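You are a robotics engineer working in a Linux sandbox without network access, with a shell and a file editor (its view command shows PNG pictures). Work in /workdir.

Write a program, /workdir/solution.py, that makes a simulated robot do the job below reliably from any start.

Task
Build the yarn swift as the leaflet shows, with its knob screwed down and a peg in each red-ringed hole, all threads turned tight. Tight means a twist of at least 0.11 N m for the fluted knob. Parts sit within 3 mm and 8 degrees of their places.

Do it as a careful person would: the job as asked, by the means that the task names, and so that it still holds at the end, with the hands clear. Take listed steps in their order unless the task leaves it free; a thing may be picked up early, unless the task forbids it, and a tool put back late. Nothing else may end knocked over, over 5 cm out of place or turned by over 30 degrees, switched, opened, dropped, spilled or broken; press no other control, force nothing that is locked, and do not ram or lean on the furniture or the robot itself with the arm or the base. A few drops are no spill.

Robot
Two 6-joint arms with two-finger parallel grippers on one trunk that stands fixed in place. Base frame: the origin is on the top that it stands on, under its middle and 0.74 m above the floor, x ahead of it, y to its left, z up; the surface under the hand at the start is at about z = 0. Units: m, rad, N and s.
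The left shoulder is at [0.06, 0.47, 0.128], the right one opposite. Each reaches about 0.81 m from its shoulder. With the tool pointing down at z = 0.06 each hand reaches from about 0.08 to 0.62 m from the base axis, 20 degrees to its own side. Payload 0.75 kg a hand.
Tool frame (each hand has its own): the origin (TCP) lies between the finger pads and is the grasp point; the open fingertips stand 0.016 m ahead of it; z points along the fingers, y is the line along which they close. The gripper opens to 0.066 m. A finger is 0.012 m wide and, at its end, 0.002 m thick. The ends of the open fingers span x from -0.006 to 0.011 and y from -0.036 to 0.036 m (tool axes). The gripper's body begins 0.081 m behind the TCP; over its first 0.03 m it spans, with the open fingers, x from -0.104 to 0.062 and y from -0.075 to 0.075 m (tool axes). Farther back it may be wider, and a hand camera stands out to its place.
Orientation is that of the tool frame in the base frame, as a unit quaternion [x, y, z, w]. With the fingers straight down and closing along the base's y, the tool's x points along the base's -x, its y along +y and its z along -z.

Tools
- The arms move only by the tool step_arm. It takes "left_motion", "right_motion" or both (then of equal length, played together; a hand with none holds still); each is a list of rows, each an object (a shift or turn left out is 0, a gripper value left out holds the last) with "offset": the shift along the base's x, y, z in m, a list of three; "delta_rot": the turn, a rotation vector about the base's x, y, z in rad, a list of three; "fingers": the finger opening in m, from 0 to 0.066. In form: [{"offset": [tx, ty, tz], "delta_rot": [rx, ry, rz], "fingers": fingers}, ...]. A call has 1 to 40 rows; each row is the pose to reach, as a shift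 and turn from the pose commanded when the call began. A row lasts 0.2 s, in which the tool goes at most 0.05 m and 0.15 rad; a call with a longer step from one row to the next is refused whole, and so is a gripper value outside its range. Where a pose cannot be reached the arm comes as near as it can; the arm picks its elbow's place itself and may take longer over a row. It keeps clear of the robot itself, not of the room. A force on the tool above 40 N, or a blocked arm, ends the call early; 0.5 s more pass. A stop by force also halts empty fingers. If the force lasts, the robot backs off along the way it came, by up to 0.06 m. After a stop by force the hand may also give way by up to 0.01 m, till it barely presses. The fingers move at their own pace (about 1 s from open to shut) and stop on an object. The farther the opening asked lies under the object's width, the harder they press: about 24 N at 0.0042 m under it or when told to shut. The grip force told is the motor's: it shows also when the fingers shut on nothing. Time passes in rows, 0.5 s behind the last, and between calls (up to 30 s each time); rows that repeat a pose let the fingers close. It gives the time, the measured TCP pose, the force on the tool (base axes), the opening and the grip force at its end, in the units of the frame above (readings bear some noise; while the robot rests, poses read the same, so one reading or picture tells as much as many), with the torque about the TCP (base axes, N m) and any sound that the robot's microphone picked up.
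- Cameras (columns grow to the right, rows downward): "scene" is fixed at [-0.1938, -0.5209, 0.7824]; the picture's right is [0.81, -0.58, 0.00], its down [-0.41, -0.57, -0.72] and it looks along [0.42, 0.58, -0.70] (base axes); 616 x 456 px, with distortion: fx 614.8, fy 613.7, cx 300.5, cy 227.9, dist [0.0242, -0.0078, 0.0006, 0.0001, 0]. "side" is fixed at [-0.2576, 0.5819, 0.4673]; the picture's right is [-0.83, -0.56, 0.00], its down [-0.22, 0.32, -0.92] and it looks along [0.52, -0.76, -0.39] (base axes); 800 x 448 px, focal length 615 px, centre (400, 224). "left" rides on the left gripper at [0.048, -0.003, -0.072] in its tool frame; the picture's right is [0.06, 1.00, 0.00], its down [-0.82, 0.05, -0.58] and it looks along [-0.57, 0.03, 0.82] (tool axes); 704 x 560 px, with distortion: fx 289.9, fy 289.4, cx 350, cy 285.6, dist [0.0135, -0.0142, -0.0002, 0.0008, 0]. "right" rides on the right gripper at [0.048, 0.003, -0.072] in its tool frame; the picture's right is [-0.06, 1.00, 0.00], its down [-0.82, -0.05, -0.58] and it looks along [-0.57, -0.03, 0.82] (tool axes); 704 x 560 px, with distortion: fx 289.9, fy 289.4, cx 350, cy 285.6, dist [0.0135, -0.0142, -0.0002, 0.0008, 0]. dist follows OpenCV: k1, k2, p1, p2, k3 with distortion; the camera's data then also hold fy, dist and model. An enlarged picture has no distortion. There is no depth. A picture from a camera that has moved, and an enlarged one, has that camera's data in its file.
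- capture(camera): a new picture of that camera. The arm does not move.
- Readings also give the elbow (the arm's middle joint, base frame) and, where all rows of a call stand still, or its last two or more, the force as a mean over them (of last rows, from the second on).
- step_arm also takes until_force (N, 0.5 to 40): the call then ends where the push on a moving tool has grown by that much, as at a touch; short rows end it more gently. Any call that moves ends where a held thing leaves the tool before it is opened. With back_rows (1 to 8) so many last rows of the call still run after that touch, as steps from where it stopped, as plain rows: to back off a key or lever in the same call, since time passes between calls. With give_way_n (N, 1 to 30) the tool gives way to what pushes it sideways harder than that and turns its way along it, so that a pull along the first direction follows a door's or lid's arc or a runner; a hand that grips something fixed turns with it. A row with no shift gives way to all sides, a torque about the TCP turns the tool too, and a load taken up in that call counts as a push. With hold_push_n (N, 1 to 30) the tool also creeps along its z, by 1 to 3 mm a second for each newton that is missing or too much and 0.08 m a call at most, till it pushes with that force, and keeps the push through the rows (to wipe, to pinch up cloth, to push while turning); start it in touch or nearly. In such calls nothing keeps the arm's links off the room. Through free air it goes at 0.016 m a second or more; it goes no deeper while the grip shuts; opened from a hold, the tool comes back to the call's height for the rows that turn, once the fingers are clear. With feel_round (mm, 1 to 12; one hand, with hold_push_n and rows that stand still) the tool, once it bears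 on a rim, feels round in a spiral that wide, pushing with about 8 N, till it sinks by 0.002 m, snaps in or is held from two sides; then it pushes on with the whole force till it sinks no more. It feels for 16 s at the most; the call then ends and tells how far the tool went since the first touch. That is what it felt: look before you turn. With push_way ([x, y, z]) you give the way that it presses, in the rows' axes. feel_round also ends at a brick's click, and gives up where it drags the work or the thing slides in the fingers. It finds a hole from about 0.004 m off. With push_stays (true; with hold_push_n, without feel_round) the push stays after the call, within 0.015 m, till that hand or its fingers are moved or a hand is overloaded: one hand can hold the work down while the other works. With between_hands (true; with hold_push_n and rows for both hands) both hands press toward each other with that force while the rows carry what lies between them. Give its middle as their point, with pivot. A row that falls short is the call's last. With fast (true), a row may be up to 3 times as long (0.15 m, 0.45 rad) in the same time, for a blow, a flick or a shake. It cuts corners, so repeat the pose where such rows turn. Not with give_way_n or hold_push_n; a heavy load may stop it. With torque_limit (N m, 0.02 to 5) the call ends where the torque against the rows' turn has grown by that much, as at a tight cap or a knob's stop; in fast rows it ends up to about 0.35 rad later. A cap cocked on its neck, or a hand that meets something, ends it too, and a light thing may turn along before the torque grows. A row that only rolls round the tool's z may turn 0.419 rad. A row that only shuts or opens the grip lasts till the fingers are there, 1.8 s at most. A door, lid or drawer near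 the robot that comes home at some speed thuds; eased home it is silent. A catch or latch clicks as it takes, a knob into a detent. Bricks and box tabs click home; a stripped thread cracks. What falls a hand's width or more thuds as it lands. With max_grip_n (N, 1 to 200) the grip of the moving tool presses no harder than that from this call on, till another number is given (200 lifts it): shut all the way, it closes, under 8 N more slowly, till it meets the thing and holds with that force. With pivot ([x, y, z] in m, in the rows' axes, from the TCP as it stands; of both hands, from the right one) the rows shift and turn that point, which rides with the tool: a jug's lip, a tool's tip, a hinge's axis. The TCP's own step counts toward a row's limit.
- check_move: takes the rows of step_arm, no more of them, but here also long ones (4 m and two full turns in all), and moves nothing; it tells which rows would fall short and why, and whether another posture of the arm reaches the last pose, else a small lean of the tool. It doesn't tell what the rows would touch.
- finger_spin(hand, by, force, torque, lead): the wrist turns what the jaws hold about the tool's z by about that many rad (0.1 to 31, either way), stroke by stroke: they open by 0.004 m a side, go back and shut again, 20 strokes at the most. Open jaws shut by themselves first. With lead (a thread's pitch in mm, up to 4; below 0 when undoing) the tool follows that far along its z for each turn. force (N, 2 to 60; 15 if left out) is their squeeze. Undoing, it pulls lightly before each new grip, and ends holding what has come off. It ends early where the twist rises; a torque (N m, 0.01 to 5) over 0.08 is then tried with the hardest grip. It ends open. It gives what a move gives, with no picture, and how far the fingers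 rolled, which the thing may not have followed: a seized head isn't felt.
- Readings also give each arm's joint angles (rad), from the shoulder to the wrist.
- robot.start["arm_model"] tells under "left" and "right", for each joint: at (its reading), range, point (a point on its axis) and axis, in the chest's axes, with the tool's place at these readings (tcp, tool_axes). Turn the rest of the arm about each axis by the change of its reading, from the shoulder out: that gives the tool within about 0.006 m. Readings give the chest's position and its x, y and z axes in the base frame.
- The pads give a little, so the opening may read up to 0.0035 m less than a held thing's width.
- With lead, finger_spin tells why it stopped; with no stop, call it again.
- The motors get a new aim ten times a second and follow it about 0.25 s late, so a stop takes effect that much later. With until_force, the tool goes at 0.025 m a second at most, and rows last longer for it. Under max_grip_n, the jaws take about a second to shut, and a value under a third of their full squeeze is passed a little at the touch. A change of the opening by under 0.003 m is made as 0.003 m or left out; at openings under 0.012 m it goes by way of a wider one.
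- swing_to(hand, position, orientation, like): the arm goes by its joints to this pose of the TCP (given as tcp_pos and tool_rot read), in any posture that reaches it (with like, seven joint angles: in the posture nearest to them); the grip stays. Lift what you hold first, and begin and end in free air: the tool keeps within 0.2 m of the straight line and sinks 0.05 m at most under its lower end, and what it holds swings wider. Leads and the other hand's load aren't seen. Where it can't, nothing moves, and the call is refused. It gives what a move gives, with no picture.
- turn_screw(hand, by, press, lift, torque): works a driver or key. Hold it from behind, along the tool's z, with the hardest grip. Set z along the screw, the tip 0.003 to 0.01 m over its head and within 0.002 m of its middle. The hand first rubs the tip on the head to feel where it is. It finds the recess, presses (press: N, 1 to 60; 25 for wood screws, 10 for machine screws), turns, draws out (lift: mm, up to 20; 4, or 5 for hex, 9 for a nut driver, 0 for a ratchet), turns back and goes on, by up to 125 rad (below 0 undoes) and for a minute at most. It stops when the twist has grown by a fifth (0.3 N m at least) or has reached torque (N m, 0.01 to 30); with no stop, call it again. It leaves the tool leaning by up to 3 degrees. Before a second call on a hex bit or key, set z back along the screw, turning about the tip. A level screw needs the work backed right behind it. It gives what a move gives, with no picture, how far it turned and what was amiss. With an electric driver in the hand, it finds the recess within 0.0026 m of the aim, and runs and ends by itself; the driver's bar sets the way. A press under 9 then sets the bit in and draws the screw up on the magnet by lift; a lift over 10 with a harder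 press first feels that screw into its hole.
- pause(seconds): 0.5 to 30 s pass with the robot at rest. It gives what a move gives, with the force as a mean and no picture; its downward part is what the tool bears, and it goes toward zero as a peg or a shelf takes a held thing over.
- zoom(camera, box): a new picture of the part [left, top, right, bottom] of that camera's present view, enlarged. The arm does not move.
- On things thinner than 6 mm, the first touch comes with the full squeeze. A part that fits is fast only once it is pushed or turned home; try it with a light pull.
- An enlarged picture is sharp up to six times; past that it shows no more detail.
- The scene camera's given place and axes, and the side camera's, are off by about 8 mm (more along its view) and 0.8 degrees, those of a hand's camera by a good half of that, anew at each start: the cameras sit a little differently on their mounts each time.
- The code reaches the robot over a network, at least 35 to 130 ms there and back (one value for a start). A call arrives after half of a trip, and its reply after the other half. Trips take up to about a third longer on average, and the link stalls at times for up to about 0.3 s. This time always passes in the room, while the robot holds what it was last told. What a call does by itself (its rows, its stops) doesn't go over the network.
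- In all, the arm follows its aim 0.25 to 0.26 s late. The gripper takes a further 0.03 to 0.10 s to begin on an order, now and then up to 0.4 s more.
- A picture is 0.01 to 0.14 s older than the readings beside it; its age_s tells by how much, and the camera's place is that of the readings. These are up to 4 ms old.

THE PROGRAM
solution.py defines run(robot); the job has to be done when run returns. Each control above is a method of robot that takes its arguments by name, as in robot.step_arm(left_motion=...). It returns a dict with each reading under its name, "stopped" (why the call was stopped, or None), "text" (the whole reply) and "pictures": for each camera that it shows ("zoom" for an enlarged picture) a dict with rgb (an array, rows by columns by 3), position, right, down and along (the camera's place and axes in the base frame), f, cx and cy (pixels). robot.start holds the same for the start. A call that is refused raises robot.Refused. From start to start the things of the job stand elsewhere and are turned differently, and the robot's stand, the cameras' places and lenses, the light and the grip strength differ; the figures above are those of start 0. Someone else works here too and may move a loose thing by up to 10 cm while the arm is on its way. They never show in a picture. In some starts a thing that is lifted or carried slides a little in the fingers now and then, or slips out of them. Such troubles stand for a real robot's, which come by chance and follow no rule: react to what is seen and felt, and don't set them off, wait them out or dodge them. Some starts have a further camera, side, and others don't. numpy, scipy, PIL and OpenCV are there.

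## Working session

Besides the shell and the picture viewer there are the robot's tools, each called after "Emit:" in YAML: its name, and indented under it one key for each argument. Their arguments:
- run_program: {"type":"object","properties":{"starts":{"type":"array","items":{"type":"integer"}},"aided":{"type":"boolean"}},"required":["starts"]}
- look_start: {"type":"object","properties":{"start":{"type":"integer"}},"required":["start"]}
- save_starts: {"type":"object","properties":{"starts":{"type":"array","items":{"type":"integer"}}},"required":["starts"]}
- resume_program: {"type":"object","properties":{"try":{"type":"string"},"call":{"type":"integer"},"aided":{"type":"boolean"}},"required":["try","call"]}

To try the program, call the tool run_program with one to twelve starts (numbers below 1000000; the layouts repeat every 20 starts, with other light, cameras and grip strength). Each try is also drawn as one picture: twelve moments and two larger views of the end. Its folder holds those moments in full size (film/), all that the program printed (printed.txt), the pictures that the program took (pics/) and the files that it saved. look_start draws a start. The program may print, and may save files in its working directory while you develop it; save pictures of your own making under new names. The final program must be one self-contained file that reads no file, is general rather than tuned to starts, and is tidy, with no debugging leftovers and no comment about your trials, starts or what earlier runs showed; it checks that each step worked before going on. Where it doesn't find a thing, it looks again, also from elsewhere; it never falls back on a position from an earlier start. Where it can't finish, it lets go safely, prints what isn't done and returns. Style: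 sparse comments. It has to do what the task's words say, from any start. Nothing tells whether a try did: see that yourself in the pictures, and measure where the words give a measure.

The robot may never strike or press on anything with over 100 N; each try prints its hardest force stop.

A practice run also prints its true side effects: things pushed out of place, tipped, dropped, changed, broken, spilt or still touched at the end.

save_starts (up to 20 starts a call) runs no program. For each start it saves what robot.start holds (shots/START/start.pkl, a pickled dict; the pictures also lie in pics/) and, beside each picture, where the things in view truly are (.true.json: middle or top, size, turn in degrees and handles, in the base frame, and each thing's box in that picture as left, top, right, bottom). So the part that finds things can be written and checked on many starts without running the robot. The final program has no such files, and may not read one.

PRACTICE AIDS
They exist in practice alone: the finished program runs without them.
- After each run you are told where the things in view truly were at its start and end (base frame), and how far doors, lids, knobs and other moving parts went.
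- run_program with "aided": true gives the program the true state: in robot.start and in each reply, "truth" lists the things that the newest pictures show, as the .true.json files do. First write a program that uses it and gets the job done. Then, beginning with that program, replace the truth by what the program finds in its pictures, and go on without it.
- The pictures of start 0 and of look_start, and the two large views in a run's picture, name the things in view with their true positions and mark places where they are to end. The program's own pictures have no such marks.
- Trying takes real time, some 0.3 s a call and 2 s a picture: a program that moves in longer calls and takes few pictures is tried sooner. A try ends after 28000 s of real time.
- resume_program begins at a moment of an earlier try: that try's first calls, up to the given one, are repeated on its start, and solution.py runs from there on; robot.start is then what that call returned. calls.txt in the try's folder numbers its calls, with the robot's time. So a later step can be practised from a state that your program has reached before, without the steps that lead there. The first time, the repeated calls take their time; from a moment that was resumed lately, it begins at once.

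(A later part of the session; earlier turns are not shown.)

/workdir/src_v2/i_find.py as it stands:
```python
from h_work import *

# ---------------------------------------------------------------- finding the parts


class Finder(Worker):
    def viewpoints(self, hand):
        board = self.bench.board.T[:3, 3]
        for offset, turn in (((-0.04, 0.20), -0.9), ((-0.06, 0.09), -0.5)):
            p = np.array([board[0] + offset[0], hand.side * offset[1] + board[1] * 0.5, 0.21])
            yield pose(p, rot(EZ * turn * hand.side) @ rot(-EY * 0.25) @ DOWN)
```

```bash
cd /workdir && cat src/h_work.py src/j_job.py
```

```text
from g_plan import *

# ---------------------------------------------------------------- handling one part


class Worker:
    def __init__(self, robot):
        self.robot, self.bench = robot, Bench(robot)
        self.planner = Planner(self.bench)

    def note(self, *words):
        pass

    @staticmethod
    def parked(hand):
        return pose([0.28, 0.52 * hand.side, 0.23], DOWN)

    def travel(self, hand, T, **options):
        for other in self.bench.hands:
            if other is not hand:
                self.park(other)
        self.move(hand, T, **options)

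    def move(self, hand, T, **options):
        if hand.was_stopped:
            hand.swing(hand.lead(hand.aim))
        hand.trim = np.zeros(6)
        hand.follow(self.planner.route(hand, T, options.get('fingers', 0.0)), **options)

    def is_parked(self, hand):
        return norm(hand.reading[:3, 3] - self.parked(hand)[:3, 3]) < 0.03

    def park(self, hand):
        if not self.is_parked(hand):
            self.move(hand, hand.true(hand.chain.inverse(self.parked(hand))))
            hand.swing(self.parked(hand))

    def withdraw(self, hand, distance=45 * MM):
        """Backs out along the fingers, or straight up with a part."""
        T = hand.aimed
        for d in np.arange(distance, 0, -5 * MM):
            back = shifted(T, (EZ if hand.held else -T[:3, 2]) * d)
            if hand.solve(back) is not None:
                return hand.go(back, 10 * MM)

    def confirm(self, hand, thing):
        """Looks, and makes sure that the thing, and what the hand holds, are about where they were."""
        bench, before = self.bench, thing.T
        items = bench.look(hand, thing)
        doubts = [other for other, item in items.items() if item.missing and bench.anchored and other is not bench.board or
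                  other in (thing, hand.held) and not item.found and item.shown > 25]
        for doubtful in doubts:
            if not items[doubtful].found:
                items = bench.look(hand, doubtful, doubtful.play(wide=True), bench.picture)
            if not items[doubtful].found and items[doubtful].shown > 25:
                if not doubtful.hand:
                    bench.lose(doubtful)
                raise Trouble(f'the {doubtful.name} is not where it was')
        return norm(thing.T[:3, 3] - before[:3, 3])

    def settle(self, hand, T, point, tolerance, tries=8):
        """Hops until the point, given in the tool's frame, rests over its place for T."""
        goal, up = hand.solve(T), hand.solve(shifted(T, EZ * 8 * MM))
        if goal is None or up is None:
            raise Trouble('out of reach')
        up = goal + np.where(up >= goal, 1, -1) * np.maximum(np.abs(up - goal), 0.012)
        for k in range(tries):
            error = apply(hand.pose, point) - apply(T, point)
            if norm(error[:2]) < tolerance * (1 + 0.1 * k) and abs(error[2]) < 2 * MM:
                return
            if k:
                hand.trim += 0.5 * (goal - hand.q)
            rise = [hand.aim + (up - hand.aim) * s for s in (0.6, 1)]
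            hand.play([hand.lead(q) for q in rise + [up + (goal - up) * s for s in (0.35, 0.65, 0.9, 1, 1)]])

    def straddle(self, hand, thing, grip, opening):
        """Brings the open fingers down round the thing, to the tool pose grip in its frame."""
        target = lambda: thing.T @ grip
        top = apply(thing.T, np.vstack([HULLS[thing.shape], EZ * thing.height]))[:, 2].max() if not thing.is_bar else \
            apply(thing.T, [grip[0, 3], 0, thing.height])[2]
        over = top + 10 * MM - apply(target(), TIP)[2]
        self.travel(hand, self.planner.raised(hand, target(), target()[2, 3] + over + 25 * MM), fingers=opening)
        if self.confirm(hand, thing) > 12 * MM:
            raise Trouble(f'the {thing.name} has been moved')
        hand.go(shifted(target(), EZ * over))
        self.confirm(hand, thing)
        self.settle(hand, shifted(target(), EZ * over), TIP, MM)
        hand.go(target(), 6 * MM)
        for _ in range(3):
            high = hand.pose[2, 3] - target()[2, 3]
            if high > 0.8 * MM:
                hand.go(shifted(hand.aimed, -EZ * min(high, 3 * MM)), 2 * MM)

    def take(self, thing, plan):
        hand, turn = plan.hand, inv(thing.T) @ plan.start
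        self.note('take', thing, plan)
        self.straddle(hand, thing, turn @ plan.grip, self.planner.opening(thing))
        hand.set_fingers(0.0)
        thing.T = thing.T @ turn
        hand.held, hand.grip, thing.hand, thing.on = thing, inv(hand.pose) @ thing.T, hand, None
        if not hand.grips:
            raise Trouble(f'the fingers have missed the {thing.name}')
        self.withdraw(hand, 25 * MM)
        self.confirm(hand, thing)

    def carry(self, hand, goals, height):
        """Carries the held part to this height over the handiest goal, which it returns."""
        cost, goal = self.planner.landing(hand, hand.held, inv(hand.grip), goals, height + 5 * MM)
        if cost == math.inf:
            raise Trouble(f'the {hand.held.name} cannot be put in place as it is held')
        self.travel(hand, shifted(goal(), EZ * height) @ inv(hand.grip))
        return goal

    def miss(self, hand, goal):
        return hand.held.T[:3, 3] - goal[:3, 3]

    def hover(self, hand, goal, mate):
        """Brings the held part to rest at goal(), judged by the camera."""
        for _ in range(3):
            T = goal() @ inv(hand.grip)
            if norm(gap(T, hand.aimed)) > 12 * MM:
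                hand.go(T, 8 * MM)
            self.settle(hand, T, hand.grip[:3, 3], 0.55 * MM)
            self.confirm(hand, mate)
            miss = self.miss(hand, goal())
            if norm(miss[:2]) < 0.8 * MM and abs(miss[2]) < 2.5 * MM:
                return

    def sink(self, hand, goal, height):
        """Lowers the held part to this height over its place; tells how high it is then."""
        hand.go(shifted(hand.aimed, -EZ * (self.miss(hand, goal())[2] - height)), 3.5 * MM)
        self.bench.look(hand)
        self.note('sink', self.miss(hand, goal()))
        return self.miss(hand, goal())[2]

    def enter(self, hand, goal, mouth, mate):
        """Sets the part on its mate, which it meets at the height mouth over its place, till it goes in."""
        spots = lattice((-3, -3, 0), (3, 3, 0), 0.3)
        near = lambda offsets: np.exp(-(np.linalg.norm(offsets[..., :2], axis=-1) / MM) ** 4)
        belief = (1 + (spots ** 2).sum(1) / (1.6 * MM) ** 2) ** -3
        for _ in range(20):
            aside = spots[np.argmax(near(spots[:, None] - spots) @ belief)]
            self.hover(hand, lambda: shifted(goal(), aside + EZ * (mouth + 3 * MM)), mate)
            height = self.sink(hand, goal, mouth - 3 * MM)
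            if mouth - 2.2 * MM < height < mouth - 0.6 * MM:
                height = self.sink(hand, goal, height - 2.5 * MM)
            if height < mouth - 2.2 * MM:
                return
            belief *= 1 - 0.8 * near(spots - self.miss(hand, goal()))
            hand.go(shifted(hand.aimed, EZ * 7 * MM))
        raise Trouble(f'the {hand.held.name} does not go in')

    def lower(self, hand, goal, height):
        """Lowers the part in short steps, down to this height or till it stalls; tells how high it is then."""
        now = self.miss(hand, goal())[2]
        while now > height + 1.5 * MM:
            step = min(now - height, 12 * MM if now - height > 15 * MM else 5 * MM)
            before, now = now, self.sink(hand, goal, now - step)
            if before - now < 0.4 * step:
                break
        return now

    def let_go(self, hand, slack):
        thing = hand.held
        thing.T = hand.pose @ hand.grip
        hand.set_fingers(min(thing.width + slack, OPEN))
        hand.held = thing.hand = None

    def put_down(self, hand, spots=None):
        thing = hand.held
        goal = self.carry(hand, spots or self.planner.free_spots(thing), 28 * MM)
        self.bench.look(hand)
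        if thing.shape is PEG:
            self.enter(hand, goal, STUB, thing)
        self.lower(hand, goal, -MM)
        self.let_go(hand, 14 * MM)
        thing.T = flat_pose([*thing.T[:2, 3], goal()[2, 3]], yaw_of(thing.T))
        self.withdraw(hand)

    def set_down_here(self, hand):
        """Lowers the part where it is, till it stalls, and lets go."""
        below = flat_pose([*hand.held.T[:2, 3], 0])
        self.lower(hand, lambda: below, 0.0)
        self.let_go(hand, 14 * MM)
        self.withdraw(hand)
from i_find import *

# ---------------------------------------------------------------- the job

PITCH, STROKE = 1.25 * MM, 2.6


class Builder(Finder):
    def __init__(self, robot):
        super().__init__(robot)
        self.tight, self.idle_twists = False, []

    def turn_cross(self, angle):
        bench = self.bench
        _, hand, poses = self.planner.turning(self.bench.mounted, angle)
        if hand is None:
            raise Trouble('the cross cannot be turned')
        self.note('turn', angle)
        bar = min(self.bench.mounted, key=lambda bar: abs(apply(inv(bar.T) @ poses[0], TIP)[1]))
        self.straddle(hand, bar, inv(bar.T) @ poses[0], 44 * MM)
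        hand.set_fingers(bar.width + 4 * MM)
        start = hand.aimed
        hand.follow([bench.spin(angle * s) @ start for s in np.r_[np.linspace(0, 1, len(poses)), [1] * 4]])
        bench.put(bench.brown, bench.spin(angle) @ bench.brown.T)
        hand.set_fingers(44 * MM)
        self.withdraw(hand)
        self.confirm(hand, bench.brown)

    def turn_till(self, rate, enough):
        """Turns the cross as little as it takes for rate() to fall under enough, or else to its lowest."""
        bench, rated = self.bench, []
        for angle in [0] + [side * k * 15 * DEG for k in range(1, 7) for side in (1, -1)] * len(self.bench.mounted[:1]):
            with bench.supposing(bench.brown, bench.spin(angle) @ bench.brown.T):
                rated.append((rate() + 0.2 * enough * bool(angle), angle))
            if rated[-1][0] < enough:
                break
        if min(rated)[1] and min(rated)[0] < math.inf:
            self.turn_cross(min(rated)[1])

    def fetch(self, thing, goals, mouth, upright=False):
        """Brings the part to a little over its mate, if need be by way of a handier spot."""
        planner, height = self.planner, mouth + 12 * MM
        if not thing.hand:
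            if self.bench.mounted and thing.T[2, 3] < 40 * MM:
                self.turn_till(lambda: 30 * MM / max(planner.headroom(thing, self.bench.mounted), MM), 2.0)
            transfer = lambda: planner.transfer(thing, goals, height + 5 * MM, upright)
            if transfer().cost > 12:
                self.turn_till(lambda: transfer().cost, 12)
            if transfer().cost > 18:
                cost, plan, spot = planner.relay(thing, goals, height + 5 * MM, upright)
                if cost < transfer().cost:
                    self.take(thing, plan)
                    self.put_down(plan.hand, [spot])
            if transfer().cost == math.inf:
                raise Trouble(f'the {thing.name} is out of reach')
            self.take(thing, transfer())
        if planner.landing(thing.hand, thing, inv(thing.hand.grip), goals, height + 5 * MM)[0] == math.inf:
            self.put_down(thing.hand)
            raise Trouble(f'the {thing.name} has to be taken differently')
        return thing.hand, self.carry(thing.hand, goals, height)

    def height_of(self, hand, thing, goal):
        """Looks how high over its place a part has come to rest."""
        thing.T = shifted(goal(), EZ * np.clip(thing.T[2, 3] - goal()[2, 3], 0, 0.03) / 2)
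        if not self.bench.look(hand, thing, spread((0.3, 0.3, 7), (2, 2, 2 * thing.is_bar)))[thing].found:
            thing.on, thing.lost = None, True
            raise Trouble(f'the {thing.name} is not where it was left')
        self.note('rests', thing.T[:3, 3] - goal()[:3, 3])
        return thing.T[2, 3] - goal()[2, 3]

    def leave(self, hand, goal, mate):
        """Lets the part slide home between loose fingers, shaking it if it hangs, and checks that it has."""
        thing = hand.held
        self.let_go(hand, 4 * MM)
        thing.on = mate
        for reach in (4, 4, 6, 6):
            if self.height_of(hand, thing, goal) < 2.5 * MM:
                break
            T = hand.aimed
            hand.follow([shifted(T, T[:3, 1] * reach * MM * s) for s in (0.5, 1, 1, 0, -1, -1, -0.5, 0, 0)])
        hand.set_fingers(thing.width + (22 if thing.shape is PEG else 12) * MM)
        self.withdraw(hand)
        if self.height_of(hand, thing, goal) > 2.5 * MM:
            thing.on = None
            raise Trouble(f'the {thing.name} has not gone home')

    def fit_washer(self):
        base, mouth = self.bench.base, SPINDLE_TOP - HUB_TOP
        hand, goal = self.fetch(self.bench.washer, [(lambda: self.bench.on_spindle(HUB_TOP), 0)], mouth)
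        self.confirm(hand, base)
        self.enter(hand, goal, mouth, base)
        self.lower(hand, goal, MM)
        self.leave(hand, goal, base)

    def fit_brown(self):
        bench, mouth = self.bench, SPINDLE_TOP - BAR_SEAT
        goals = []
        for yaw in np.arange(12) * 15 * DEG:
            with bench.supposing(bench.brown, self.bench.on_spindle(BAR_SEAT, yaw)):
                crossed = [(lambda: self.bench.on_spindle(BAR_SEAT, yaw + math.pi / 2), 0)]
                covered = [self.planner.headroom(part, [bench.brown]) < 16 * MM for part in (bench.pale, bench.knob)]
                cost = 12 if covered[0] else min(self.planner.transfer(bench.pale, crossed, 40 * MM).cost, 12)
            goals.append((lambda yaw=yaw: self.bench.on_spindle(BAR_SEAT, yaw), cost + 4 * covered[1]))
        hand, goal = self.fetch(bench.brown, goals, mouth)
        self.confirm(hand, bench.base)
        self.enter(hand, goal, mouth, bench.base)
        self.lower(hand, goal, mouth - 12 * MM)
        self.leave(hand, goal, bench.base)

    def fit_pale(self):
        bench, mouth = self.bench, SPINDLE_TOP - BAR_SEAT - BAR_HEIGHT / 2
        crossed = lambda: self.bench.on_spindle(BAR_SEAT, yaw_of(bench.brown.T) + math.pi / 2)
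        hand, goal = self.fetch(bench.pale, [(crossed, 0)], mouth)
        self.confirm(hand, bench.base)
        self.confirm(hand, bench.brown)
        self.enter(hand, goal, mouth, bench.base)
        self.lower(hand, goal, mouth - 12 * MM)
        self.leave(hand, goal, bench.brown)

    def fit_knob(self):
        bench, mouth = self.bench, SPINDLE_TOP - KNOB_SEAT
        hand, goal = self.fetch(bench.knob, [(lambda: self.bench.on_spindle(KNOB_SEAT), 0)], mouth, upright=True)
        self.confirm(hand, bench.base)
        if norm(hand.grip[:2, 3]) > 2.5 * MM or tilt_of(hand.grip @ pose(R=DOWN)) > 5 * DEG:
            self.put_down(hand)
            raise Trouble('the knob sits askew in the fingers')
        self.enter(hand, goal, mouth, bench.base)
        self.stroke(hand, False)
        self.confirm(hand, bench.base)
        if self.miss(hand, goal())[2] > mouth - 2 * MM:
            raise Trouble('the knob has not caught the thread')
        self.let_go(hand, 11 * MM)
        bench.knob.on = bench.base
        self.screw_down(hand)

    def stroke(self, hand, near):
        """Turns the gripped knob as far as the wrist goes; tells whether it has met resistance."""
        angle = STROKE - hand.rolled
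        try:
            hand.roll(angle, PITCH * angle / (2 * math.pi), 0.07 if near else 0.13, torque_limit=0.1 if near else 0.25)
        except Trouble as stop:
            if 'torque' not in str(stop):
                raise
            return True
        if not near:
            self.idle_twists.append(hand.twist)
        return hand.twist > np.median(self.idle_twists or [0.08]) + 0.05

    def snug(self, hand):
        """Turns on by small steps until the twist, less the wrist's friction, is well over what is asked."""
        idle, firm, twist = np.median(self.idle_twists or [0.08]), 0, 0.1
        while hand.rolled < 2.9:
            hand.roll(0.025 if twist > 0.05 else 0.07)
            twist = hand.twist - idle
            firm += twist > 0.12
            self.note('twist', twist)
            if twist > 0.21 and firm > 1 or twist > 0.3 or firm > 16:
                return True
        return False

    def screw_down(self, hand=None):
        knob, seat = self.bench.knob, lambda: self.bench.on_spindle(KNOB_SEAT)
        if hand is None:
            plan = self.planner.transfer(knob, [(lambda: knob.T, 0)], 10 * MM, upright=True)
            if plan.hand is None:
                raise Trouble('the knob is out of reach')
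            hand = plan.hand
            self.straddle(hand, knob, inv(knob.T) @ plan.start @ plan.grip, knob.width + 14 * MM)
        for _ in range(16):
            hand.go(shifted(hand.aimed, EZ * 5 * MM))
            hand.roll(-STROKE - hand.rolled)
            knob.T = shifted(seat(), EZ * (knob.T[2, 3] - seat()[2, 3] - 0.5 * MM))
            if not self.bench.look(hand, knob, spread((0.3, 0.3, 2), (1, 1, 0)))[knob].found:
                self.confirm(hand, knob)
            height = knob.T[2, 3] - seat()[2, 3]
            self.note('knob', height)
            upright = rot_between(hand.pose[:3, 2], -EZ) @ hand.pose[:3, :3]
            self.settle(hand, pose(seat()[:3, 3] + EZ * (height + 22 * MM), upright), np.zeros(3), 0.6 * MM)
            hand.set_fingers(0.0)
            near = height < 4.4 * MM
            self.tight = self.stroke(hand, near) and near and self.snug(hand)
            hand.set_fingers(knob.width + 11 * MM)
            if self.tight:
                return self.withdraw(hand)
        raise Trouble('the knob does not tighten')

    def fit_peg(self):
        bench = self.bench
        pegs = [peg for peg in bench.pegs if peg.hand] or [peg for peg in bench.pegs if not peg.on]
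        holes = [(bar, end) for bar in self.bench.mounted for end in (-RING_AT, RING_AT)
                 if not any(peg.on and norm(gap(peg.T, self.bench.hole(bar, end))[:2]) < 0.02 for peg in bench.pegs)]
        goals = [(lambda hole=hole: self.bench.hole(*hole), 0) for hole in holes]
        peg = pegs[0]
        if not peg.hand:
            costs = np.array([[min(self.planner.transfer(peg, [goal], 30 * MM).cost, 20) for goal in goals] for peg in pegs])
            order = min(permutations(range(len(pegs))), key=lambda order: costs[range(len(pegs)), order].sum())
            hardest = np.argmax([cost if cost < 20 else -1 for cost in costs[range(len(pegs)), order]])
            peg, goals = pegs[hardest], [goals[order[hardest]]]
        hand, goal = self.fetch(peg, goals, STUB)
        bar = min(holes, key=lambda hole: norm(self.bench.hole(*hole)[:3, 3] - goal()[:3, 3]))[0]
        self.confirm(hand, bar)
        self.enter(hand, goal, STUB, bar)
        if self.lower(hand, goal, 0.0) > 6 * MM:
            raise Trouble('the peg does not go in')
        self.leave(hand, goal, bar)

    def remaining(self):
        """The steps still to do, in the leaflet's order, each with its words."""
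        bench = self.bench
        steps = [(bench.washer.on, self.fit_washer, 'washer on the spindle'),
                 (bench.brown.on, self.fit_brown, 'brown bar on the washer'),
                 (bench.pale.on, self.fit_pale, 'pale bar across the brown one'),
                 (bench.knob.on, self.fit_knob, 'knob on the thread'),
                 (self.tight, self.screw_down, 'knob turned tight')]
        steps += [(peg.on, self.fit_peg, 'a peg in a red-ringed hole') for peg in bench.pegs]
        return [(step, words) for done, step, words in steps if not done]

    def recover(self):
        """After a trouble: notes what has left the fingers, and gets the hands clear."""
        for hand in self.bench.hands:
            if hand.held and not hand.grips:
                hand.held.T, hand.held.lost = hand.pose @ hand.grip, True
                hand.held.hand = hand.held = None
            if hand.pose[2, 3] < 0.18:
                if not hand.held:
                    hand.set_fingers(min(max(hand.width + 8 * MM, 30 * MM), OPEN))
                self.withdraw(hand)

    def clear_away(self):
        """Puts down what is still held, and draws both hands back."""
        for hand in self.bench.hands:
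            try:
                if hand.held:
                    try:
                        self.put_down(hand)
                    except Trouble:
                        self.set_down_here(hand)
                self.park(hand)
            except (Trouble, self.robot.Refused) as trouble:
                print(f'The {hand.name} hand stays where it is: {trouble}')

    def build(self):
        troubles = []
        while troubles.count(len(self.remaining())) < 8 and len(troubles) < 40:
            try:
                if troubles:
                    self.recover()
                self.locate()
                while self.remaining():
                    self.remaining()[0][0]()
                break
            except (Trouble, self.robot.Refused) as trouble:
                print(f'Starting over from here: {trouble}')
                troubles.append(len(self.remaining()))
        if self.bench.board.known:
            self.clear_away()
        for _, words in self.remaining():
            print(f'Not done: {words}')


def run(robot):
    Builder(robot).build()
```

```bash
cd /workdir && cat src/i_find.py; cat dev/plans.py dev/replay.py dev/ed.py dev/logrobot.py mont.py
```

```text
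from h_work import *

# ---------------------------------------------------------------- finding the parts

ON_ITS_SIDE = pose((-PEG_HEIGHT / 2, 0, 9 * MM), rot(EY * math.pi / 2))


class Overhead:
    """A picture redrawn from straight above, true to scale for what lies at one height."""
    CELL, RIM = 2 * MM, 160

    def __init__(self, picture, height):
        x, y = np.meshgrid(np.arange(-0.02, 0.62, self.CELL), np.arange(-0.56, 0.56, self.CELL))
        self.places = np.dstack([x, y, np.full_like(x, height)])
        uv = picture.project(self.places)
        self.rgb, self.seen = picture.sample(uv), picture.inside(uv)

    def matches(self, thing, attitude, yaws):
        """Level poses, the likeliest first, at which the thing's outline and colour show."""
        points, tangents, _ = thing.shape.edges(apply(inv(attitude), EZ), 4 * MM + thing.width / 25)
        points, tangents = apply(attitude, points), tangents @ attitude[:3, :3].T
        keep = (np.abs(points[:, 2] - thing.face) < 5.5 * MM) & (np.abs(tangents[:, 2]) < 0.5)
        points, tangents, inner = points[keep], tangents[keep], face_points(thing, attitude)
        maps = np.concatenate([soften(edge_channels(self.rgb), 3), [thing.tinted(self.rgb) - 0.5]]) * self.seen
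        maps = np.pad(maps.astype(np.float32), ((0, 0), (self.RIM, self.RIM), (self.RIM, self.RIM)))
        rows, columns = self.seen.shape
        best, best_yaw = np.full((rows, columns), -1.0, np.float32), np.zeros((rows, columns))
        for yaw in yaws:
            R, score = rot(EZ * yaw), np.zeros((rows, columns), np.float32)
            ways = direction_of(*np.cross(EZ, tangents @ R.T)[:, :2].T)
            for places, channels, weight in ((inner, [8] * len(inner), 0.3 * len(points) / len(inner)), (points, ways, 1)):
                for channel, (i, j, _) in zip(channels, np.round(places @ R.T / self.CELL).astype(int) + self.RIM):
                    score += maps[channel, j:j + rows, i:i + columns]
                score *= weight
            best_yaw[score > best] = yaw
            best = np.maximum(best, score)
        peaks = np.argwhere((best == ndimage.maximum_filter(best, 9)) & (best > 0.15 * len(points)))
        return [flat_pose(self.places[j, i], best_yaw[j, i]) for j, i in sorted(peaks, key=lambda at: -best[tuple(at)])]


def face_points(thing, attitude):
    """Some points spread over the side of the thing that shows from above."""
    points = lattice((-240, -240, 0), (240, 240, 0), 6)
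    points[:, 2] = thing.shape.top(attitude, points)
    points = points[np.abs(points[:, 2] - thing.face) < 9 * MM - 2 * MM * (thing.shape is not PEG)]
    return points[np.random.default_rng(0).permutation(len(points))[:40]]


class Finder(Worker):
    def find_board(self, picture, camera_loose):
        bench = self.bench
        for match in Overhead(picture, FELT_Z).matches(bench.board, np.eye(4), np.arange(-30, 31) * DEG)[:3]:
            picture.pose = picture.given
            board = Item(BOARD, shifted(match, -EZ * FELT_Z), spread((15, 15, 0), (0, 0, 2)))
            pegs = [Item(PEG, board.T @ pose(p), parent=board) for p in HOLDERS]
            fit = Fit([picture], [board, *pegs], camera_loose)
            if fit.search(board, [board, *pegs]).search().refine() and board.found:
                for thing, item in zip([bench.board] + bench.pegs, fit.items):
                    thing.T, thing.lost = item.T, False
                return

    def resting(self, thing, T):
        """How the thing comes to lie if it is let down from T."""
        bench, points = self.bench, HULLS[thing.shape] @ T[:3, :3].T
        under = [(other.shape, other.T) for other in bench.things[1:6] if other.known and not other.hand]
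        ground = np.max([shape.top(at, points + T[:3, 3]) for shape, at in [(SLAB, bench.board.T)] + under], axis=0)
        plane = np.c_[np.ones(len(points)), points[:, :2]]
        z, *slope = linprog(plane.mean(0), -plane, points[:, 2] - ground, bounds=[(0, 1), (-0.4, 0.4), (-0.4, 0.4)]).x
        return pose([*T[:2, 3], z], rot_between(unit([*slope, 1]), EZ) @ T[:3, :3])

    def seats(self, thing):
        """Where a part may sit in the swift as built so far, or in a holder: (pose, what it is built onto)."""
        bench = self.bench
        if thing.shape is PEG:
            seats = [(bench.board.T @ pose(p), None) for p in HOLDERS]
            for bar, along, end in product(bench.mounted, (RING_AT, *OTHER_HOLES), (-1, 1)):
                seats += [(bench.hole(bar, along * end), bar if along == RING_AT else None)] * bar.known
            return seats
        if not bench.base.known:
            return []
        if thing is bench.washer:
            return [(bench.on_spindle(HUB_TOP), bench.base)]
        if thing is bench.brown and bench.washer.on:
            return [(bench.on_spindle(BAR_SEAT, k * 18 * DEG), bench.base) for k in range(20)]
        if thing is bench.pale and bench.brown.on and bench.brown.known:
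            return [(bench.on_spindle(BAR_SEAT, yaw_of(bench.brown.T) + math.pi / 2), bench.brown)]
        if thing is bench.knob and bench.pale.on:
            return [(bench.on_spindle(KNOB_SEAT + 6 * MM), bench.base)]
        return []

    def strays(self, thing, picture):
        """Poses, loose on the board or the table, that the picture suggests."""
        attitude = ON_ITS_SIDE if thing.shape is PEG else np.eye(4)
        yaws = np.arange(0, 180, 1.5) if thing.is_bar else np.arange(0, 360, 6) if thing.shape is PEG else [0]
        eye, poses = picture.pose[:3, 3], []
        for match in Overhead(picture, FELT_Z + thing.face).matches(thing, attitude, np.array(yaws) * DEG)[:25]:
            seen, level = match[:3, 3], match[2, 3]
            for _ in range(2):
                at = shifted(match, (eye - seen) * (level - seen[2]) / (eye[2] - seen[2]))
                T = self.resting(thing, at @ attitude)
                level = (T @ inv(attitude))[2, 3] + thing.face
            middle = apply(T, EZ * thing.height / 2)[None]
            if level < 0.075 and clearance(middle, self.bench.obstacles(thing)) > min(thing.height, thing.width) / 4:
                poses.append(T)
        return poses[:6]

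    def judge(self, thing, T, mate, picture, hand):
        """Fits the thing, and what sits on it, from this pose on: (merit, pose, mate)."""
        was, thing.on, thing.lost = thing.on, mate, False
        with self.bench.supposing(thing, T):
            items = self.bench.items(hand)
            items[thing].loose = thing.play(wide=True)
        thing.on, thing.lost = was, True
        own = [item for other, item in items.items() if items[thing] in item.lineage]
        for item in items.values():
            item.unseen = item not in own
        fit = Fit([picture], [*items.values()] + ([hand.fingers()] if hand else []))
        fit.search(items[thing], own).refine()
        shown = sum(item.shown for item in own)
        if not items[thing].found or not (mate or self.coloured(thing, items[thing], fit)):
            return 0.0, None, None
        perched = mate is None and T[2, 3] > FELT_Z + 6 * MM and not (thing.is_bar or thing.shape is PEG)
        return sum(item.support * item.shown for item in own) / (shown + 8) * (0.8 if perched else 1), items[thing].T, mate

    @staticmethod
    def coloured(thing, item, fit):
        picture = fit.pictures[0]
        points = apply(item.T, np.outer(np.arange(30, 90, 6), EZ * MM) if thing.shape is PEG else face_points(thing, np.eye(4)))
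        keep = picture.inside(picture.project(points))
        for other in fit.items:
            if other is not item:
                keep &= ~other.shape.hides(apply(inv(other.T), points), apply(inv(other.T), fit.camera[:3, 3]))
        return keep.any() and thing.tinted(picture.sample(picture.project(points[keep])[None])).mean() > 0.5

    def seek(self, picture, hand=None):
        """Looks for the lost things in a picture whose camera has been fitted; returns those found."""
        bench, found = self.bench, set()
        for thing in bench.things[1:]:
            if not thing.lost:
                continue
            taken = [other.T[:3, 3] for other in bench.pegs if other.known and thing.shape is PEG]
            guesses = [seat for seat in self.seats(thing) if all(norm(seat[0][:3, 3] - p) > 0.01 for p in taken)]
            if not (thing.on and thing.is_bar):
                guesses += [(T, None) for T in self.strays(thing, picture)]
            merit, T, mate = max((self.judge(thing, *guess, picture, hand) for guess in guesses),
                                 key=lambda verdict: verdict[0], default=(0.0, None, None))
            self.note('seek', thing, merit, T, hand)
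            if merit > 0.5:
                bench.put(thing, T)
                thing.lost, thing.on = False, mate
                found.add(thing)
        return found

    def glance(self):
        """Takes hints from the fixed cameras."""
        bench, loose = self.bench, spread(10, 0.9)
        for camera, data in self.robot.start['pictures'].items():
            if camera in ('left', 'right') or not any(thing.lost for thing in bench.things):
                continue
            if bench.board.lost:
                self.find_board(Picture(self.robot.capture(camera=camera)['pictures'][camera]), loose)
            if bench.board.known:
                whole = Picture(data)
                uv = whole.project(apply(bench.board.T, lattice((-240, -400, 0), (200, 400, 60), 800)))
                box = np.clip([uv.min(0), uv.max(0)], 0, [whole.width, whole.height]).astype(int)
                picture = Picture(self.robot.zoom(camera=camera, box=box.ravel().tolist())['pictures']['zoom'])
                Fit([picture], list(bench.items().values()), loose).search().refine()
                self.seek(picture)

    def view(self, spot, hands):
        """Brings a hand's camera over this spot, and returns that hand; None if neither gets there."""
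        turns = [(rot(EZ * yaw * DEG) @ rot(-EY * tilt * DEG) @ DOWN, (tilt / 20) ** 2 + (yaw / 90) ** 2)
                 for yaw in range(-90, 91, 30) for tilt in (0, 15, 30)]
        poses = [(pose([*spot[:2], 0] - R[:, 2] * 0.21, R), cost) for R, cost in turns]
        ways = [(*self.planner.best(hand, poses, OPEN, self.bench.obstacles(), 0.0), hand) for hand in hands]
        cost, k, hand = min(ways, key=lambda way: way[0] + 5 * bool(way[2].held))
        if cost == math.inf:
            return None
        self.travel(hand, poses[k][0])
        return hand

    def survey(self, hand):
        """Looks with this hand from where it is; returns the things that it makes sure of."""
        bench = self.bench
        items = bench.look(hand)
        if not bench.anchored:
            return set()
        sure = set()
        for thing, item in items.items():
            if thing.hand or thing is bench.board:
                continue
            unlike = not item.found or thing.is_bar and not self.coloured(thing, item, bench.fit)
            if item.missing or unlike and item.shown > 35 and not thing.on:
                bench.lose(thing)
            elif not unlike or item.found and thing.on:
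                sure.add(thing)
        return sure | self.seek(bench.picture, hand)

    def first_survey(self):
        """Finds the board, and lets each hand learn its true pose over it."""
        bench, sure = self.bench, set()
        self.glance()
        for hand in bench.hands:
            hand.swing(self.parked(hand))
        self.glance()
        for hand in bench.hands:
            if bench.board.lost:
                hand.swing(pose([0.24, 0.15 * hand.side, 0.27], DOWN))
                self.find_board(Picture(self.robot.capture(camera=hand.name)['pictures'][hand.name]), spread(6, 3))
                hand.swing(self.parked(hand))
        if bench.board.lost:
            raise Trouble('the board is nowhere to be seen')
        for hand, (x, y) in product(bench.hands, ((0.02, 0.19), (-0.03, 0.06))):
            if self.view(apply(bench.board.T, [x, y * hand.side, 0]), [hand]):
                sure |= self.survey(hand)
        for _ in range(3):
            bench.recentre()
        return sure

    def locate(self):
        """Looks, from more and more places, till a hand's camera has shown each thing that was lost."""
        bench = self.bench
        wanted = {thing for thing in bench.things[1:] if thing.lost}
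        if bench.board.lost:
            wanted -= self.first_survey()
        elif wanted:
            for hand in bench.hands:
                if not self.is_parked(hand):
                    wanted -= self.survey(hand)
            if wanted:
                for hand in bench.hands:
                    self.park(hand)
                self.glance()
        raster = list(apply(bench.board.T, lattice((-150, -300, 0), (110, 300, 0), 150)))
        visited = []
        while True:
            wanted |= {thing for thing in bench.things if thing.lost}
            if not wanted:
                return
            hints = [thing.T[:3, 3] for thing in bench.things if thing in wanted and thing.T is not None]
            spots = hints + sorted(raster, key=lambda spot: norm(spot - (hints or [bench.board.T[:3, 3]])[0]))
            spots = [spot for spot in spots if all(norm((spot - old)[:2]) > 0.04 for old in visited)]
            if not spots:
                raise Trouble('not found: ' + ', '.join(thing.name for thing in wanted))
            visited.append(spots[0])
            hand = self.view(spots[0], bench.hands)
            if hand:
                wanted -= self.survey(hand)
"""Dry run of the planner on all layouts."""
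from harness import *
import time
class Fake:
    Refused=KeyError
    def __init__(s,n): s.start=pickle.load(open(f'/workdir/shots/{n}/start.pkl','rb')); s.L=[]
class Done(Exception): pass
class Dry(Builder):
    def move(s,h,T,**o):
        r=s.planner.route(h,T,o.get('fingers',0)); h.q=h.aim=h.solve(T); h.reading=T
        if h.held: h.held.T=T@h.grip; LINE.append('z%.0f'%(max(P[2,3] for P in r)*1e3-T[2,3]*1e3))
        if 'fingers' in o: h.width=o['fingers']
    def park(s,h):
        if norm(h.reading[:3,3]-s.parked(h)[:3,3])>0.03: s.move(h,s.parked(h))
    def confirm(s,h,t): return 0
    def settle(s,*a): pass
    def enter(s,*a): pass
    def lower(s,h,goal,z): h.go(goal()@inv(h.grip)); return 0
    def height_of(s,h,t,goal): t.T=goal(); return 0
    def stroke(s,h,n): s.lower(h,lambda:flat_pose(s.bench.on_spindle(KNOB_SEAT)[:3,3],yaw_of(h.held.T)),0)
    def screw_down(s,h): s.tight=True; s.withdraw(h)
def follow(h,poses,**o):
    q=[h.solve(T) for T in poses]
    if any(x is None for x in q): raise Trouble('out of reach (follow)')
    h.q=h.aim=q[-1]; h.reading=poses[-1]
    if h.held: h.held.T=h.pose@h.grip
def fingers(h,w,**o): h.width=w or h.want
Hand.follow=follow; Hand.set_fingers=fingers; Bench.look=lambda *a:None; Hand.grips=True
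def nt(s,kind,*a):
    if kind=='take': t,p=a; p.hand.want=t.width; LINE.append('| %s %s c%.0f t%.0f'%(t.name[:3],p.hand.name[0],p.cost,tilt_of(p.grip@pose(R=DOWN))/DEG))
    if kind=='turn': LINE.append('TURN%.0f'%(a[0]/DEG))
Worker.note=nt
for n in map(int,sys.argv[1:]) if sys.argv[1:] else range(20):
    t0=time.time(); B=Dry(Fake(n)); b=B.bench
    th={}
    for f in glob.glob(f'/workdir/shots/{n}/pics/*.true.json'):
        for t in json.load(open(f))['things']: th[t['name']+str(t['centre'])]=t
    truth_world(b,th.values()); LINE.append(str(n))
    for h in b.hands: h.reading=B.parked(h); h.q=h.aim=h.solve(h.reading)
    try:
        while B.remaining(): B.remaining()[0][0]()
        for h in b.hands: B.park(h)
    except Trouble as e: LINE.append('!!'+str(e))
    LINE.append('y%.0f (%.0fs)'%(yaw_of(b.brown.T)/DEG,time.time()-t0)); flush()
"""Replays a logged run against solution.py, as long as the calls are the same."""
import sys,os; sys.path[:0]=['/workdir','/workdir/src','/workdir/dev']
from util import *
class End(BaseException): pass
class Replay:
    class Refused(Exception): pass
    def __init__(s,run):
        s.L=pickle.load(open(run+'/log.pkl','rb')); s.k=0
        fs=sorted(glob.glob(run+'/pics/*.png'),key=lambda f:int(os.path.basename(f).split('_')[0]))
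        s.files=[f for f in fs if not os.path.basename(f).startswith('000')]; s.n=0
        s.start=s.L[0][2]
        for c,p in s.start['pictures'].items(): p['rgb']=np.array(Image.open(f'{run}/pics/000_{c}.png').convert('RGB'))
    def __getattr__(s,name):
        def f(**k):
            s.k+=1
            if s.k>=len(s.L) or s.L[s.k][0]!=name: raise End(f'call {s.k}: {name}')
            r=s.L[s.k][2]
            for c,p in r['pictures'].items(): p['rgb']=np.array(Image.open(s.files[s.n]).convert('RGB')); s.n+=1
            return r
        return f
def replay(run):
    run=os.path.abspath(run); import solution
    os.makedirs('/tmp/replay',exist_ok=True); os.chdir('/tmp/replay')
    try: solution.run(Replay(run))
    except End as e: print('replay ended',e)
if __name__=='__main__': replay(sys.argv[1])
def sub(fn,a,b,n=1):
    fn='/workdir/'+fn; s=open(fn).read(); assert s.count(a)>=1,(fn,a); open(fn,'w').write(s.replace(a,b) if n==0 else s.replace(a,b,n))
def cut(fn,start,end,new):
    fn='/workdir/'+fn; s=open(fn).read(); a=s.index(start); b=s.index(end,a) if end else len(s); open(fn,'w').write(s[:a]+new+s[b:])
import pickle,time
class Log:
    def __init__(s,robot):
        s.robot=robot; s.Refused=robot.Refused; s.start=robot.start; s.L=[]; s.add('start',{},robot.start)
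    def add(s,name,k,r):
        d={a:b for a,b in r.items() if a!='pictures'}
        d['pictures']={c:{a:b for a,b in p.items() if a!='rgb'} for c,p in r['pictures'].items()}
        s.L.append((name,k,d))
    def __getattr__(s,name):
        def f(**k):
            r=getattr(s.robot,name)(**k); s.add(name,k,r); return r
        return f
    def save(s): pickle.dump(s.L,open('log.pkl','wb'))
import sys
from PIL import Image, ImageDraw
def mont(out,files,cols=2,scale=1.0):
    ims=[Image.open(f).convert('RGB') for f in files]
    w=int(max(i.width for i in ims)*scale);h=int(max(i.height for i in ims)*scale)
    rows=(len(ims)+cols-1)//cols
    W=Image.new('RGB',(w*cols,h*rows))
    for k,i in enumerate(ims):
        i=i.resize((int(i.width*scale),int(i.height*scale)),Image.LANCZOS)
        ImageDraw.Draw(i).text((3,3),'/'.join(files[k].split('/')[-3:]),fill=(255,0,255))
        W.paste(i,((k%cols)*w,(k//cols)*h))
    W.save(out)
if __name__=='__main__':
    mont(sys.argv[1],sys.argv[4:],int(sys.argv[2]),float(sys.argv[3]))
```

Emit:
run_program:
  starts: [84,81,82,85,86,87]

```text
start 84: the program ran to its end; ended at 139 s after 59 calls; force stops 0; side effects: none; picture: runs/029_start84/film.png
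truly, at the start (base frame, m): swift base middle [0.325, 0.074, 0.044], turned -88.0 degrees; thick bearing washer middle [0.255, 0.188, 0.013], turned 165.0 degrees; brown swift arm middle [0.236, -0.251, 0.008], turned 175.0 degrees; pale swift arm middle [0.242, -0.056, 0.017], turned -3.0 degrees; skein peg middle [0.292, -0.171, 0.063], turned -90.0 degrees; skein peg middle [0.291, 0.289, 0.063], turned -90.0 degrees; skein peg middle [0.202, -0.172, 0.063], turned -90.0 degrees; skein peg middle [0.201, 0.288, 0.063], turned -90.0 degrees; fluted knob middle [0.244, -0.132, 0.02], turned 98.0 degrees; green felt board middle [0.257, 0.059, 0.013], turned -90.0 degrees; swift leaflet middle [0.53, 0.05, 0.133], turned -90.0 degrees
truly, at the end (base frame, m): swift base middle [0.325, 0.074, 0.044], turned -88.0 degrees; thick bearing washer middle [0.324, 0.074, 0.047], turned 149.0 degrees; brown swift arm middle [0.236, -0.251, 0.008], turned 175.0 degrees; pale swift arm middle [0.242, -0.056, 0.017], turned -3.0 degrees; skein peg middle [0.292, -0.171, 0.063], turned -90.0 degrees; skein peg middle [0.291, 0.289, 0.063], turned -90.0 degrees; skein peg middle [0.202, -0.172, 0.063], turned -90.0 degrees; skein peg middle [0.201, 0.288, 0.063], turned -90.0 degrees; fluted knob middle [0.244, -0.132, 0.02], turned 98.0 degrees
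{bas F0.85 [332, 81, 9]} {bro F0.77 [242, -245, 1]} {pal F0.88 [250, -49, 7]} {kno F0.48 [239, -211, 0]} {was F0.68 [262, 194, 9]} {kno F0.73 [251, -127, 9]}
washer l c4 t0 @19: 34 33 20 9 3 -0 r-0 r-0 ![the brown bar is out of reach L18] ![the brown bar is out of reach L18] ![the brown bar is out of reach L18] ![the brown bar is out of reach L18] ![the brown bar is out of reach L18] ![the brown bar is out of reach L18] ![the brown bar is out of reach L18] ![the brown bar is out of reach L18] ![Not done: brown bar on the washer L18] ![Not done: pale bar across the brown one L18] ![Not done: knob on the thread L18] ![Not done: knob turned tight L18] ![Not done: a peg in a red-ringed hole L18] ![Not done: a peg in a red-ringed hole L18] ![Not done: a peg in a red-ringed hole L18] ![Not done: a peg in a red-ringed hole L18]
left: 8 calls 60

start 81: the program ran to its end; ended at 735 s after 372 calls; force stops 0; side effects: none; picture: runs/029_start81/film.png
truly, at the start (base frame, m): swift base middle [0.35, 0.05, 0.044], turned -90.0 degrees; thick bearing washer middle [0.367, 0.236, 0.013], turned 152.0 degrees; brown swift arm middle [0.206, 0.037, 0.017], turned -102.0 degrees; pale swift arm middle [0.475, 0.05, 0.017], turned -90.0 degrees; skein peg middle [0.395, -0.18, 0.063], turned -90.0 degrees; skein peg middle [0.395, 0.28, 0.063], turned -90.0 degrees; skein peg middle [0.305, -0.18, 0.063], turned -90.0 degrees; skein peg middle [0.305, 0.28, 0.063], turned -90.0 degrees; fluted knob middle [0.411, -0.11, 0.02], turned 135.0 degrees; green felt board middle [0.36, 0.05, 0.013], turned -90.0 degrees; swift leaflet middle [0.63, 0.05, 0.133], turned -90.0 degrees
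truly, at the end (base frame, m): swift base middle [0.35, 0.05, 0.044], turned -90.0 degrees; thick bearing washer middle [0.349, 0.05, 0.047], turned 36.0 degrees; brown swift arm middle [0.35, 0.05, 0.059], turned -105.0 degrees; pale swift arm middle [0.35, 0.05, 0.059], turned -14.0 degrees; skein peg middle [0.318, -0.071, 0.105], turned -76.0 degrees; skein peg middle [0.382, 0.171, 0.105], turned -102.0 degrees; skein peg middle [0.23, 0.081, 0.107], turned -60.0 degrees; skein peg middle [0.472, 0.019, 0.103], turned -93.0 degrees; fluted knob middle [0.35, 0.05, 0.079], turned 4.0 degrees
{bas F0.80 [350, 47, 9]} {bro F0.80 [207, 35, 7]} {pal F0.70 [475, 47, 9]} {kno F0.71 [411, -113, 9]} {was F0.85 [367, 232, 9]}
washer l c6 t10 @19: 34 31 25 25 r-0 r-0
brown l c3 t0 @49: 26 24 18 17 r-0 r0
pale l c2 t10 @77: ![the pale bar is not where it was L31] 18 16 11 9 r-0 r-0
knob r c1 t0 @110: 16 5 1 1
knob l c5 t0 @133: 11 9 k8.0 k7.3 k6.0 k5.2 k4.0 k3.1 k2.0 ~15 ~17 ~16 ~16 ~14 ~16 ~40
peg l c2 t30 @245: 12 10 4 1 r-0 r0
peg r c1 t20 @273: 10 5 3 1 r-3 r1
peg r c0 t0 @310: 13 11 5 0 r-1 r-2
peg l c0 t0 @343: 10 4 1 r-0 r1
left: 0 calls 373

start 82: the program ran to its end; ended at 691 s after 348 calls; force stops 0; side effects: none; picture: runs/029_start82/film.png
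truly, at the start (base frame, m): swift base middle [0.35, 0.0, 0.044], turned -90.0 degrees; thick bearing washer middle [0.345, 0.183, 0.013], turned -17.0 degrees; brown swift arm middle [0.235, 0.0, 0.017], turned -90.0 degrees; pale swift arm middle [0.475, 0.0, 0.017], turned -90.0 degrees; skein peg middle [0.395, -0.23, 0.063], turned -90.0 degrees; skein peg middle [0.395, 0.23, 0.063], turned -90.0 degrees; skein peg middle [0.305, -0.23, 0.063], turned -90.0 degrees; skein peg middle [0.305, 0.23, 0.063], turned -90.0 degrees; fluted knob middle [0.39, -0.108, 0.02], turned -112.0 degrees; green felt board middle [0.36, 0.0, 0.013], turned -90.0 degrees; swift leaflet middle [0.63, 0.0, 0.133], turned -90.0 degrees
truly, at the end (base frame, m): swift base middle [0.35, -0.001, 0.044], turned -90.0 degrees; thick bearing washer middle [0.35, 0.0, 0.047], turned 126.0 degrees; brown swift arm middle [0.35, 0.0, 0.059], turned -105.0 degrees; pale swift arm middle [0.351, 0.0, 0.059], turned -15.0 degrees; skein peg middle [0.318, -0.121, 0.105], turned -60.0 degrees; skein peg middle [0.231, 0.031, 0.107], turned -135.0 degrees; skein peg middle [0.472, -0.032, 0.103], turned -90.0 degrees; skein peg middle [0.383, 0.12, 0.105], turned -90.0 degrees; fluted knob middle [0.35, -0.001, 0.079], turned -64.0 degrees
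{bas F0.90 [349, 11, 9]} {bro F0.71 [234, 14, 11]} {pal F0.95 [474, 9, 8]} {was F0.82 [345, 194, 9]} {kno F0.69 [388, -97, 9]}
washer l c6 t20 @18: 34 21 9 5 1 r-0 r-1
brown r c4 t0 @48: 26 24 20 17 r0 r0
pale l c2 t20 @77: 18 13 9 r-0 r0
knob r c5 t0 @107: 11 9 k8.4 k7.9 k6.7 k5.7 k4.6 k3.5 k2.5 k1.4 ~9 ~8 ~8 ~13 ~12 ~15 ~16 ~16 ~19 ~15 ~22
peg r c1 t30 @234: 11 5 0 r0 r0
peg r c0 t0 @260: 12 12 12 9 5 1 r-0 r1
peg l c0 t0 @298: 10 5 1 r0 r1
peg l c0 t0 @323: 12 6 1 r0 r2
left: 0 calls 349

start 85: the program ran to its end; ended at 820 s after 421 calls; force stops 0; side effects: none; picture: runs/029_start85/film.png
truly, at the start (base frame, m): swift base middle [0.35, 0.05, 0.044], turned -90.0 degrees; thick bearing washer middle [0.394, 0.221, 0.013], turned 37.0 degrees; brown swift arm middle [0.248, 0.244, 0.017], turned -89.0 degrees; pale swift arm middle [0.475, 0.05, 0.017], turned -90.0 degrees; skein peg middle [0.395, -0.18, 0.063], turned -90.0 degrees; skein peg middle [0.395, 0.28, 0.063], turned -90.0 degrees; skein peg middle [0.305, -0.18, 0.063], turned -90.0 degrees; skein peg middle [0.305, 0.28, 0.063], turned -90.0 degrees; fluted knob middle [0.378, -0.118, 0.02], turned -70.0 degrees; green felt board middle [0.36, 0.05, 0.013], turned -90.0 degrees; swift leaflet middle [0.63, 0.05, 0.133], turned -90.0 degrees
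truly, at the end (base frame, m): swift base middle [0.349, 0.051, 0.044], turned -90.0 degrees; thick bearing washer middle [0.349, 0.051, 0.047], turned -67.0 degrees; brown swift arm middle [0.349, 0.051, 0.059], turned -105.0 degrees; pale swift arm middle [0.349, 0.051, 0.059], turned -14.0 degrees; skein peg middle [0.317, -0.07, 0.105], turned -62.0 degrees; skein peg middle [0.381, 0.172, 0.105], turned -104.0 degrees; skein peg middle [0.227, 0.082, 0.103], turned -61.0 degrees; skein peg middle [0.469, 0.019, 0.107], turned -104.0 degrees; fluted knob middle [0.349, 0.051, 0.079], turned 70.0 degrees
{bas F0.81 [359, 55, 9]} {bro F0.90 [256, 249, 9]} {pal F0.92 [483, 55, 10]} {was F0.76 [402, 227, 9]} {kno F0.75 [388, -113, 9]}
washer l c5 t10 @14: 35 33 25 9 5 0 r0 r-0
brown l c3 t0 @47: 26 24 20 13 r-0 r-0
pale l c2 t10 @76: 17 13 8 r-1 r-0
knob r c3 t0 @106: 16 4 -0
knob l c5 t0 @126: 14 9 4 -1 ![the knob sits askew in the fingers L55]
knob l c3 t0 @152: 10 9 k8.3 k7.5 k6.4 k5.4 k4.4 k3.4 k2.3 k1.2 ~17 ~16 ~13 ~19 ~21
peg l c2 t30 @274: 14 10 4 1 r-0 r0
peg r c1 t20 @320: 13 9 3 0 r0 r1
peg r c0 t0 @361: 12 9 5 0 r-2 r-3
peg l c0 t0 @389: 11 6 2 0 r-0 r1
left: 0 calls 422

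start 86: the program ran to its end; ended at 728 s after 374 calls; force stops 0; side effects: none; picture: runs/029_start86/film.png
truly, at the start (base frame, m): swift base middle [0.3, 0.05, 0.044], turned -90.0 degrees; thick bearing washer middle [0.349, 0.221, 0.013], turned 142.0 degrees; brown swift arm middle [0.144, 0.007, 0.017], turned -70.0 degrees; pale swift arm middle [0.425, 0.05, 0.017], turned -90.0 degrees; skein peg middle [0.345, -0.18, 0.063], turned -90.0 degrees; skein peg middle [0.345, 0.28, 0.063], turned -90.0 degrees; skein peg middle [0.255, -0.18, 0.063], turned -90.0 degrees; skein peg middle [0.255, 0.28, 0.063], turned -90.0 degrees; fluted knob middle [0.374, -0.079, 0.02], turned 12.0 degrees; green felt board middle [0.31, 0.05, 0.013], turned -90.0 degrees; swift leaflet middle [0.581, 0.047, 0.133], turned -90.0 degrees
truly, at the end (base frame, m): swift base middle [0.3, 0.051, 0.044], turned -90.0 degrees; thick bearing washer middle [0.3, 0.051, 0.047], turned -25.0 degrees; brown swift arm middle [0.299, 0.05, 0.059], turned -104.0 degrees; pale swift arm middle [0.299, 0.051, 0.059], turned -13.0 degrees; skein peg middle [0.27, -0.071, 0.105], turned -74.0 degrees; skein peg middle [0.176, 0.08, 0.103], turned -133.0 degrees; skein peg middle [0.42, 0.022, 0.107], turned -90.0 degrees; skein peg middle [0.329, 0.171, 0.105], turned -90.0 degrees; fluted knob middle [0.3, 0.051, 0.079], turned 56.0 degrees
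{bas F0.83 [313, 43, 9]} {bro F0.92 [157, 2, 9]} {pal F0.92 [438, 41, 9]} {was F0.74 [365, 213, 9]} {kno F0.73 [385, -88, 9]}
washer l c5 t10 @18: 33 22 9 5 1 r-0 r-0
brown l c2 t0 @47: 25 20 17 r0 r-0
pale l c1 t10 @72: 18 12 9 r-1 r-1
knob r c1 t0 @102: 16 4 0
knob l c4 t0 @122: 9 k8.2 k7.5 k6.1 k5.2 k4.0 k2.9 k1.9 ~16 ~17 ~16 ~30
peg r c1 t30 @221: 13 10 6 1 r-0 r-1
peg l c0 t0 @258: 11 5 1 r-1 r-1
peg l c0 t0 @283: 13 13 13 13 13 13 14 10 4 1 r-0 r1
peg r c0 t0 @344: 12 8 3 1 r-0 r-2
left: 0 calls 375

start 87: the program ran to its end; ended at 898 s after 471 calls; force stops 0; side effects: none; picture: runs/029_start87/film.png
truly, at the start (base frame, m): swift base middle [0.35, 0.05, 0.044], turned -90.0 degrees; thick bearing washer middle [0.368, 0.216, 0.013], turned -143.0 degrees; brown swift arm middle [0.219, -0.117, 0.017], turned 89.0 degrees; pale swift arm middle [0.474, -0.093, 0.017], turned -95.0 degrees; skein peg middle [0.395, -0.18, 0.063], turned -90.0 degrees; skein peg middle [0.395, 0.28, 0.063], turned -90.0 degrees; skein peg middle [0.305, -0.18, 0.063], turned -90.0 degrees; skein peg middle [0.305, 0.28, 0.063], turned -90.0 degrees; fluted knob middle [0.407, -0.075, 0.02], turned 100.0 degrees; green felt board middle [0.36, 0.05, 0.013], turned -90.0 degrees; swift leaflet middle [0.63, 0.05, 0.133], turned -90.0 degrees
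truly, at the end (base frame, m): swift base middle [0.35, 0.051, 0.044], turned -91.0 degrees; thick bearing washer middle [0.349, 0.052, 0.047], turned -141.0 degrees; brown swift arm middle [0.349, 0.051, 0.059], turned -121.0 degrees; pale swift arm middle [0.35, 0.051, 0.059], turned -31.0 degrees; skein peg middle [0.285, -0.056, 0.105], turned -72.0 degrees; skein peg middle [0.243, 0.114, 0.107], turned -114.0 degrees; skein peg middle [0.457, -0.014, 0.103], turned -86.0 degrees; skein peg middle [0.414, 0.158, 0.105], turned -102.0 degrees; fluted knob middle [0.35, 0.051, 0.079], turned 119.0 degrees
{bas F0.80 [348, 47, 9]} {bro F0.90 [218, -121, 8]} {pal F0.53 [473, -95, 9]} {kno F0.74 [406, -78, 9]} {was F0.46 [303, -158, 9]} {was F0.46 [303, -158, 9]} {was l0.83 [365, 213, 9]}
washer l c4 t0 @17: 35 32 25 9 3 2 r-0 r-1
brown l c7 t20 @49: 26 24 19 17 r0 r0
pale r c5 t10 @79: 16 12 9 r-0 r-0 TURN30
knob r c1 t0 @120: 16 4 -0
knob l c3 t0 @140: 16 3 0 ![the knob has to be taken differently L56]
knob l c3 t0 @165: 9 k9.5 k7.6 k6.4 k5.5 k4.3 k3.4 k2.5 ~19 ~18 ~21
peg r c1 t30 @265: 11 7 1 r0 r1
peg l c0 t0 @294: 12 9 5 0 r-0 r1
peg r c0 t0 @322: 12 6 2 0 r-1 r-1
peg l c0 t0 @354: 14 15 15 14 14 15 12 8 3 2 2 r2 r2
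left: 0 calls 472
```

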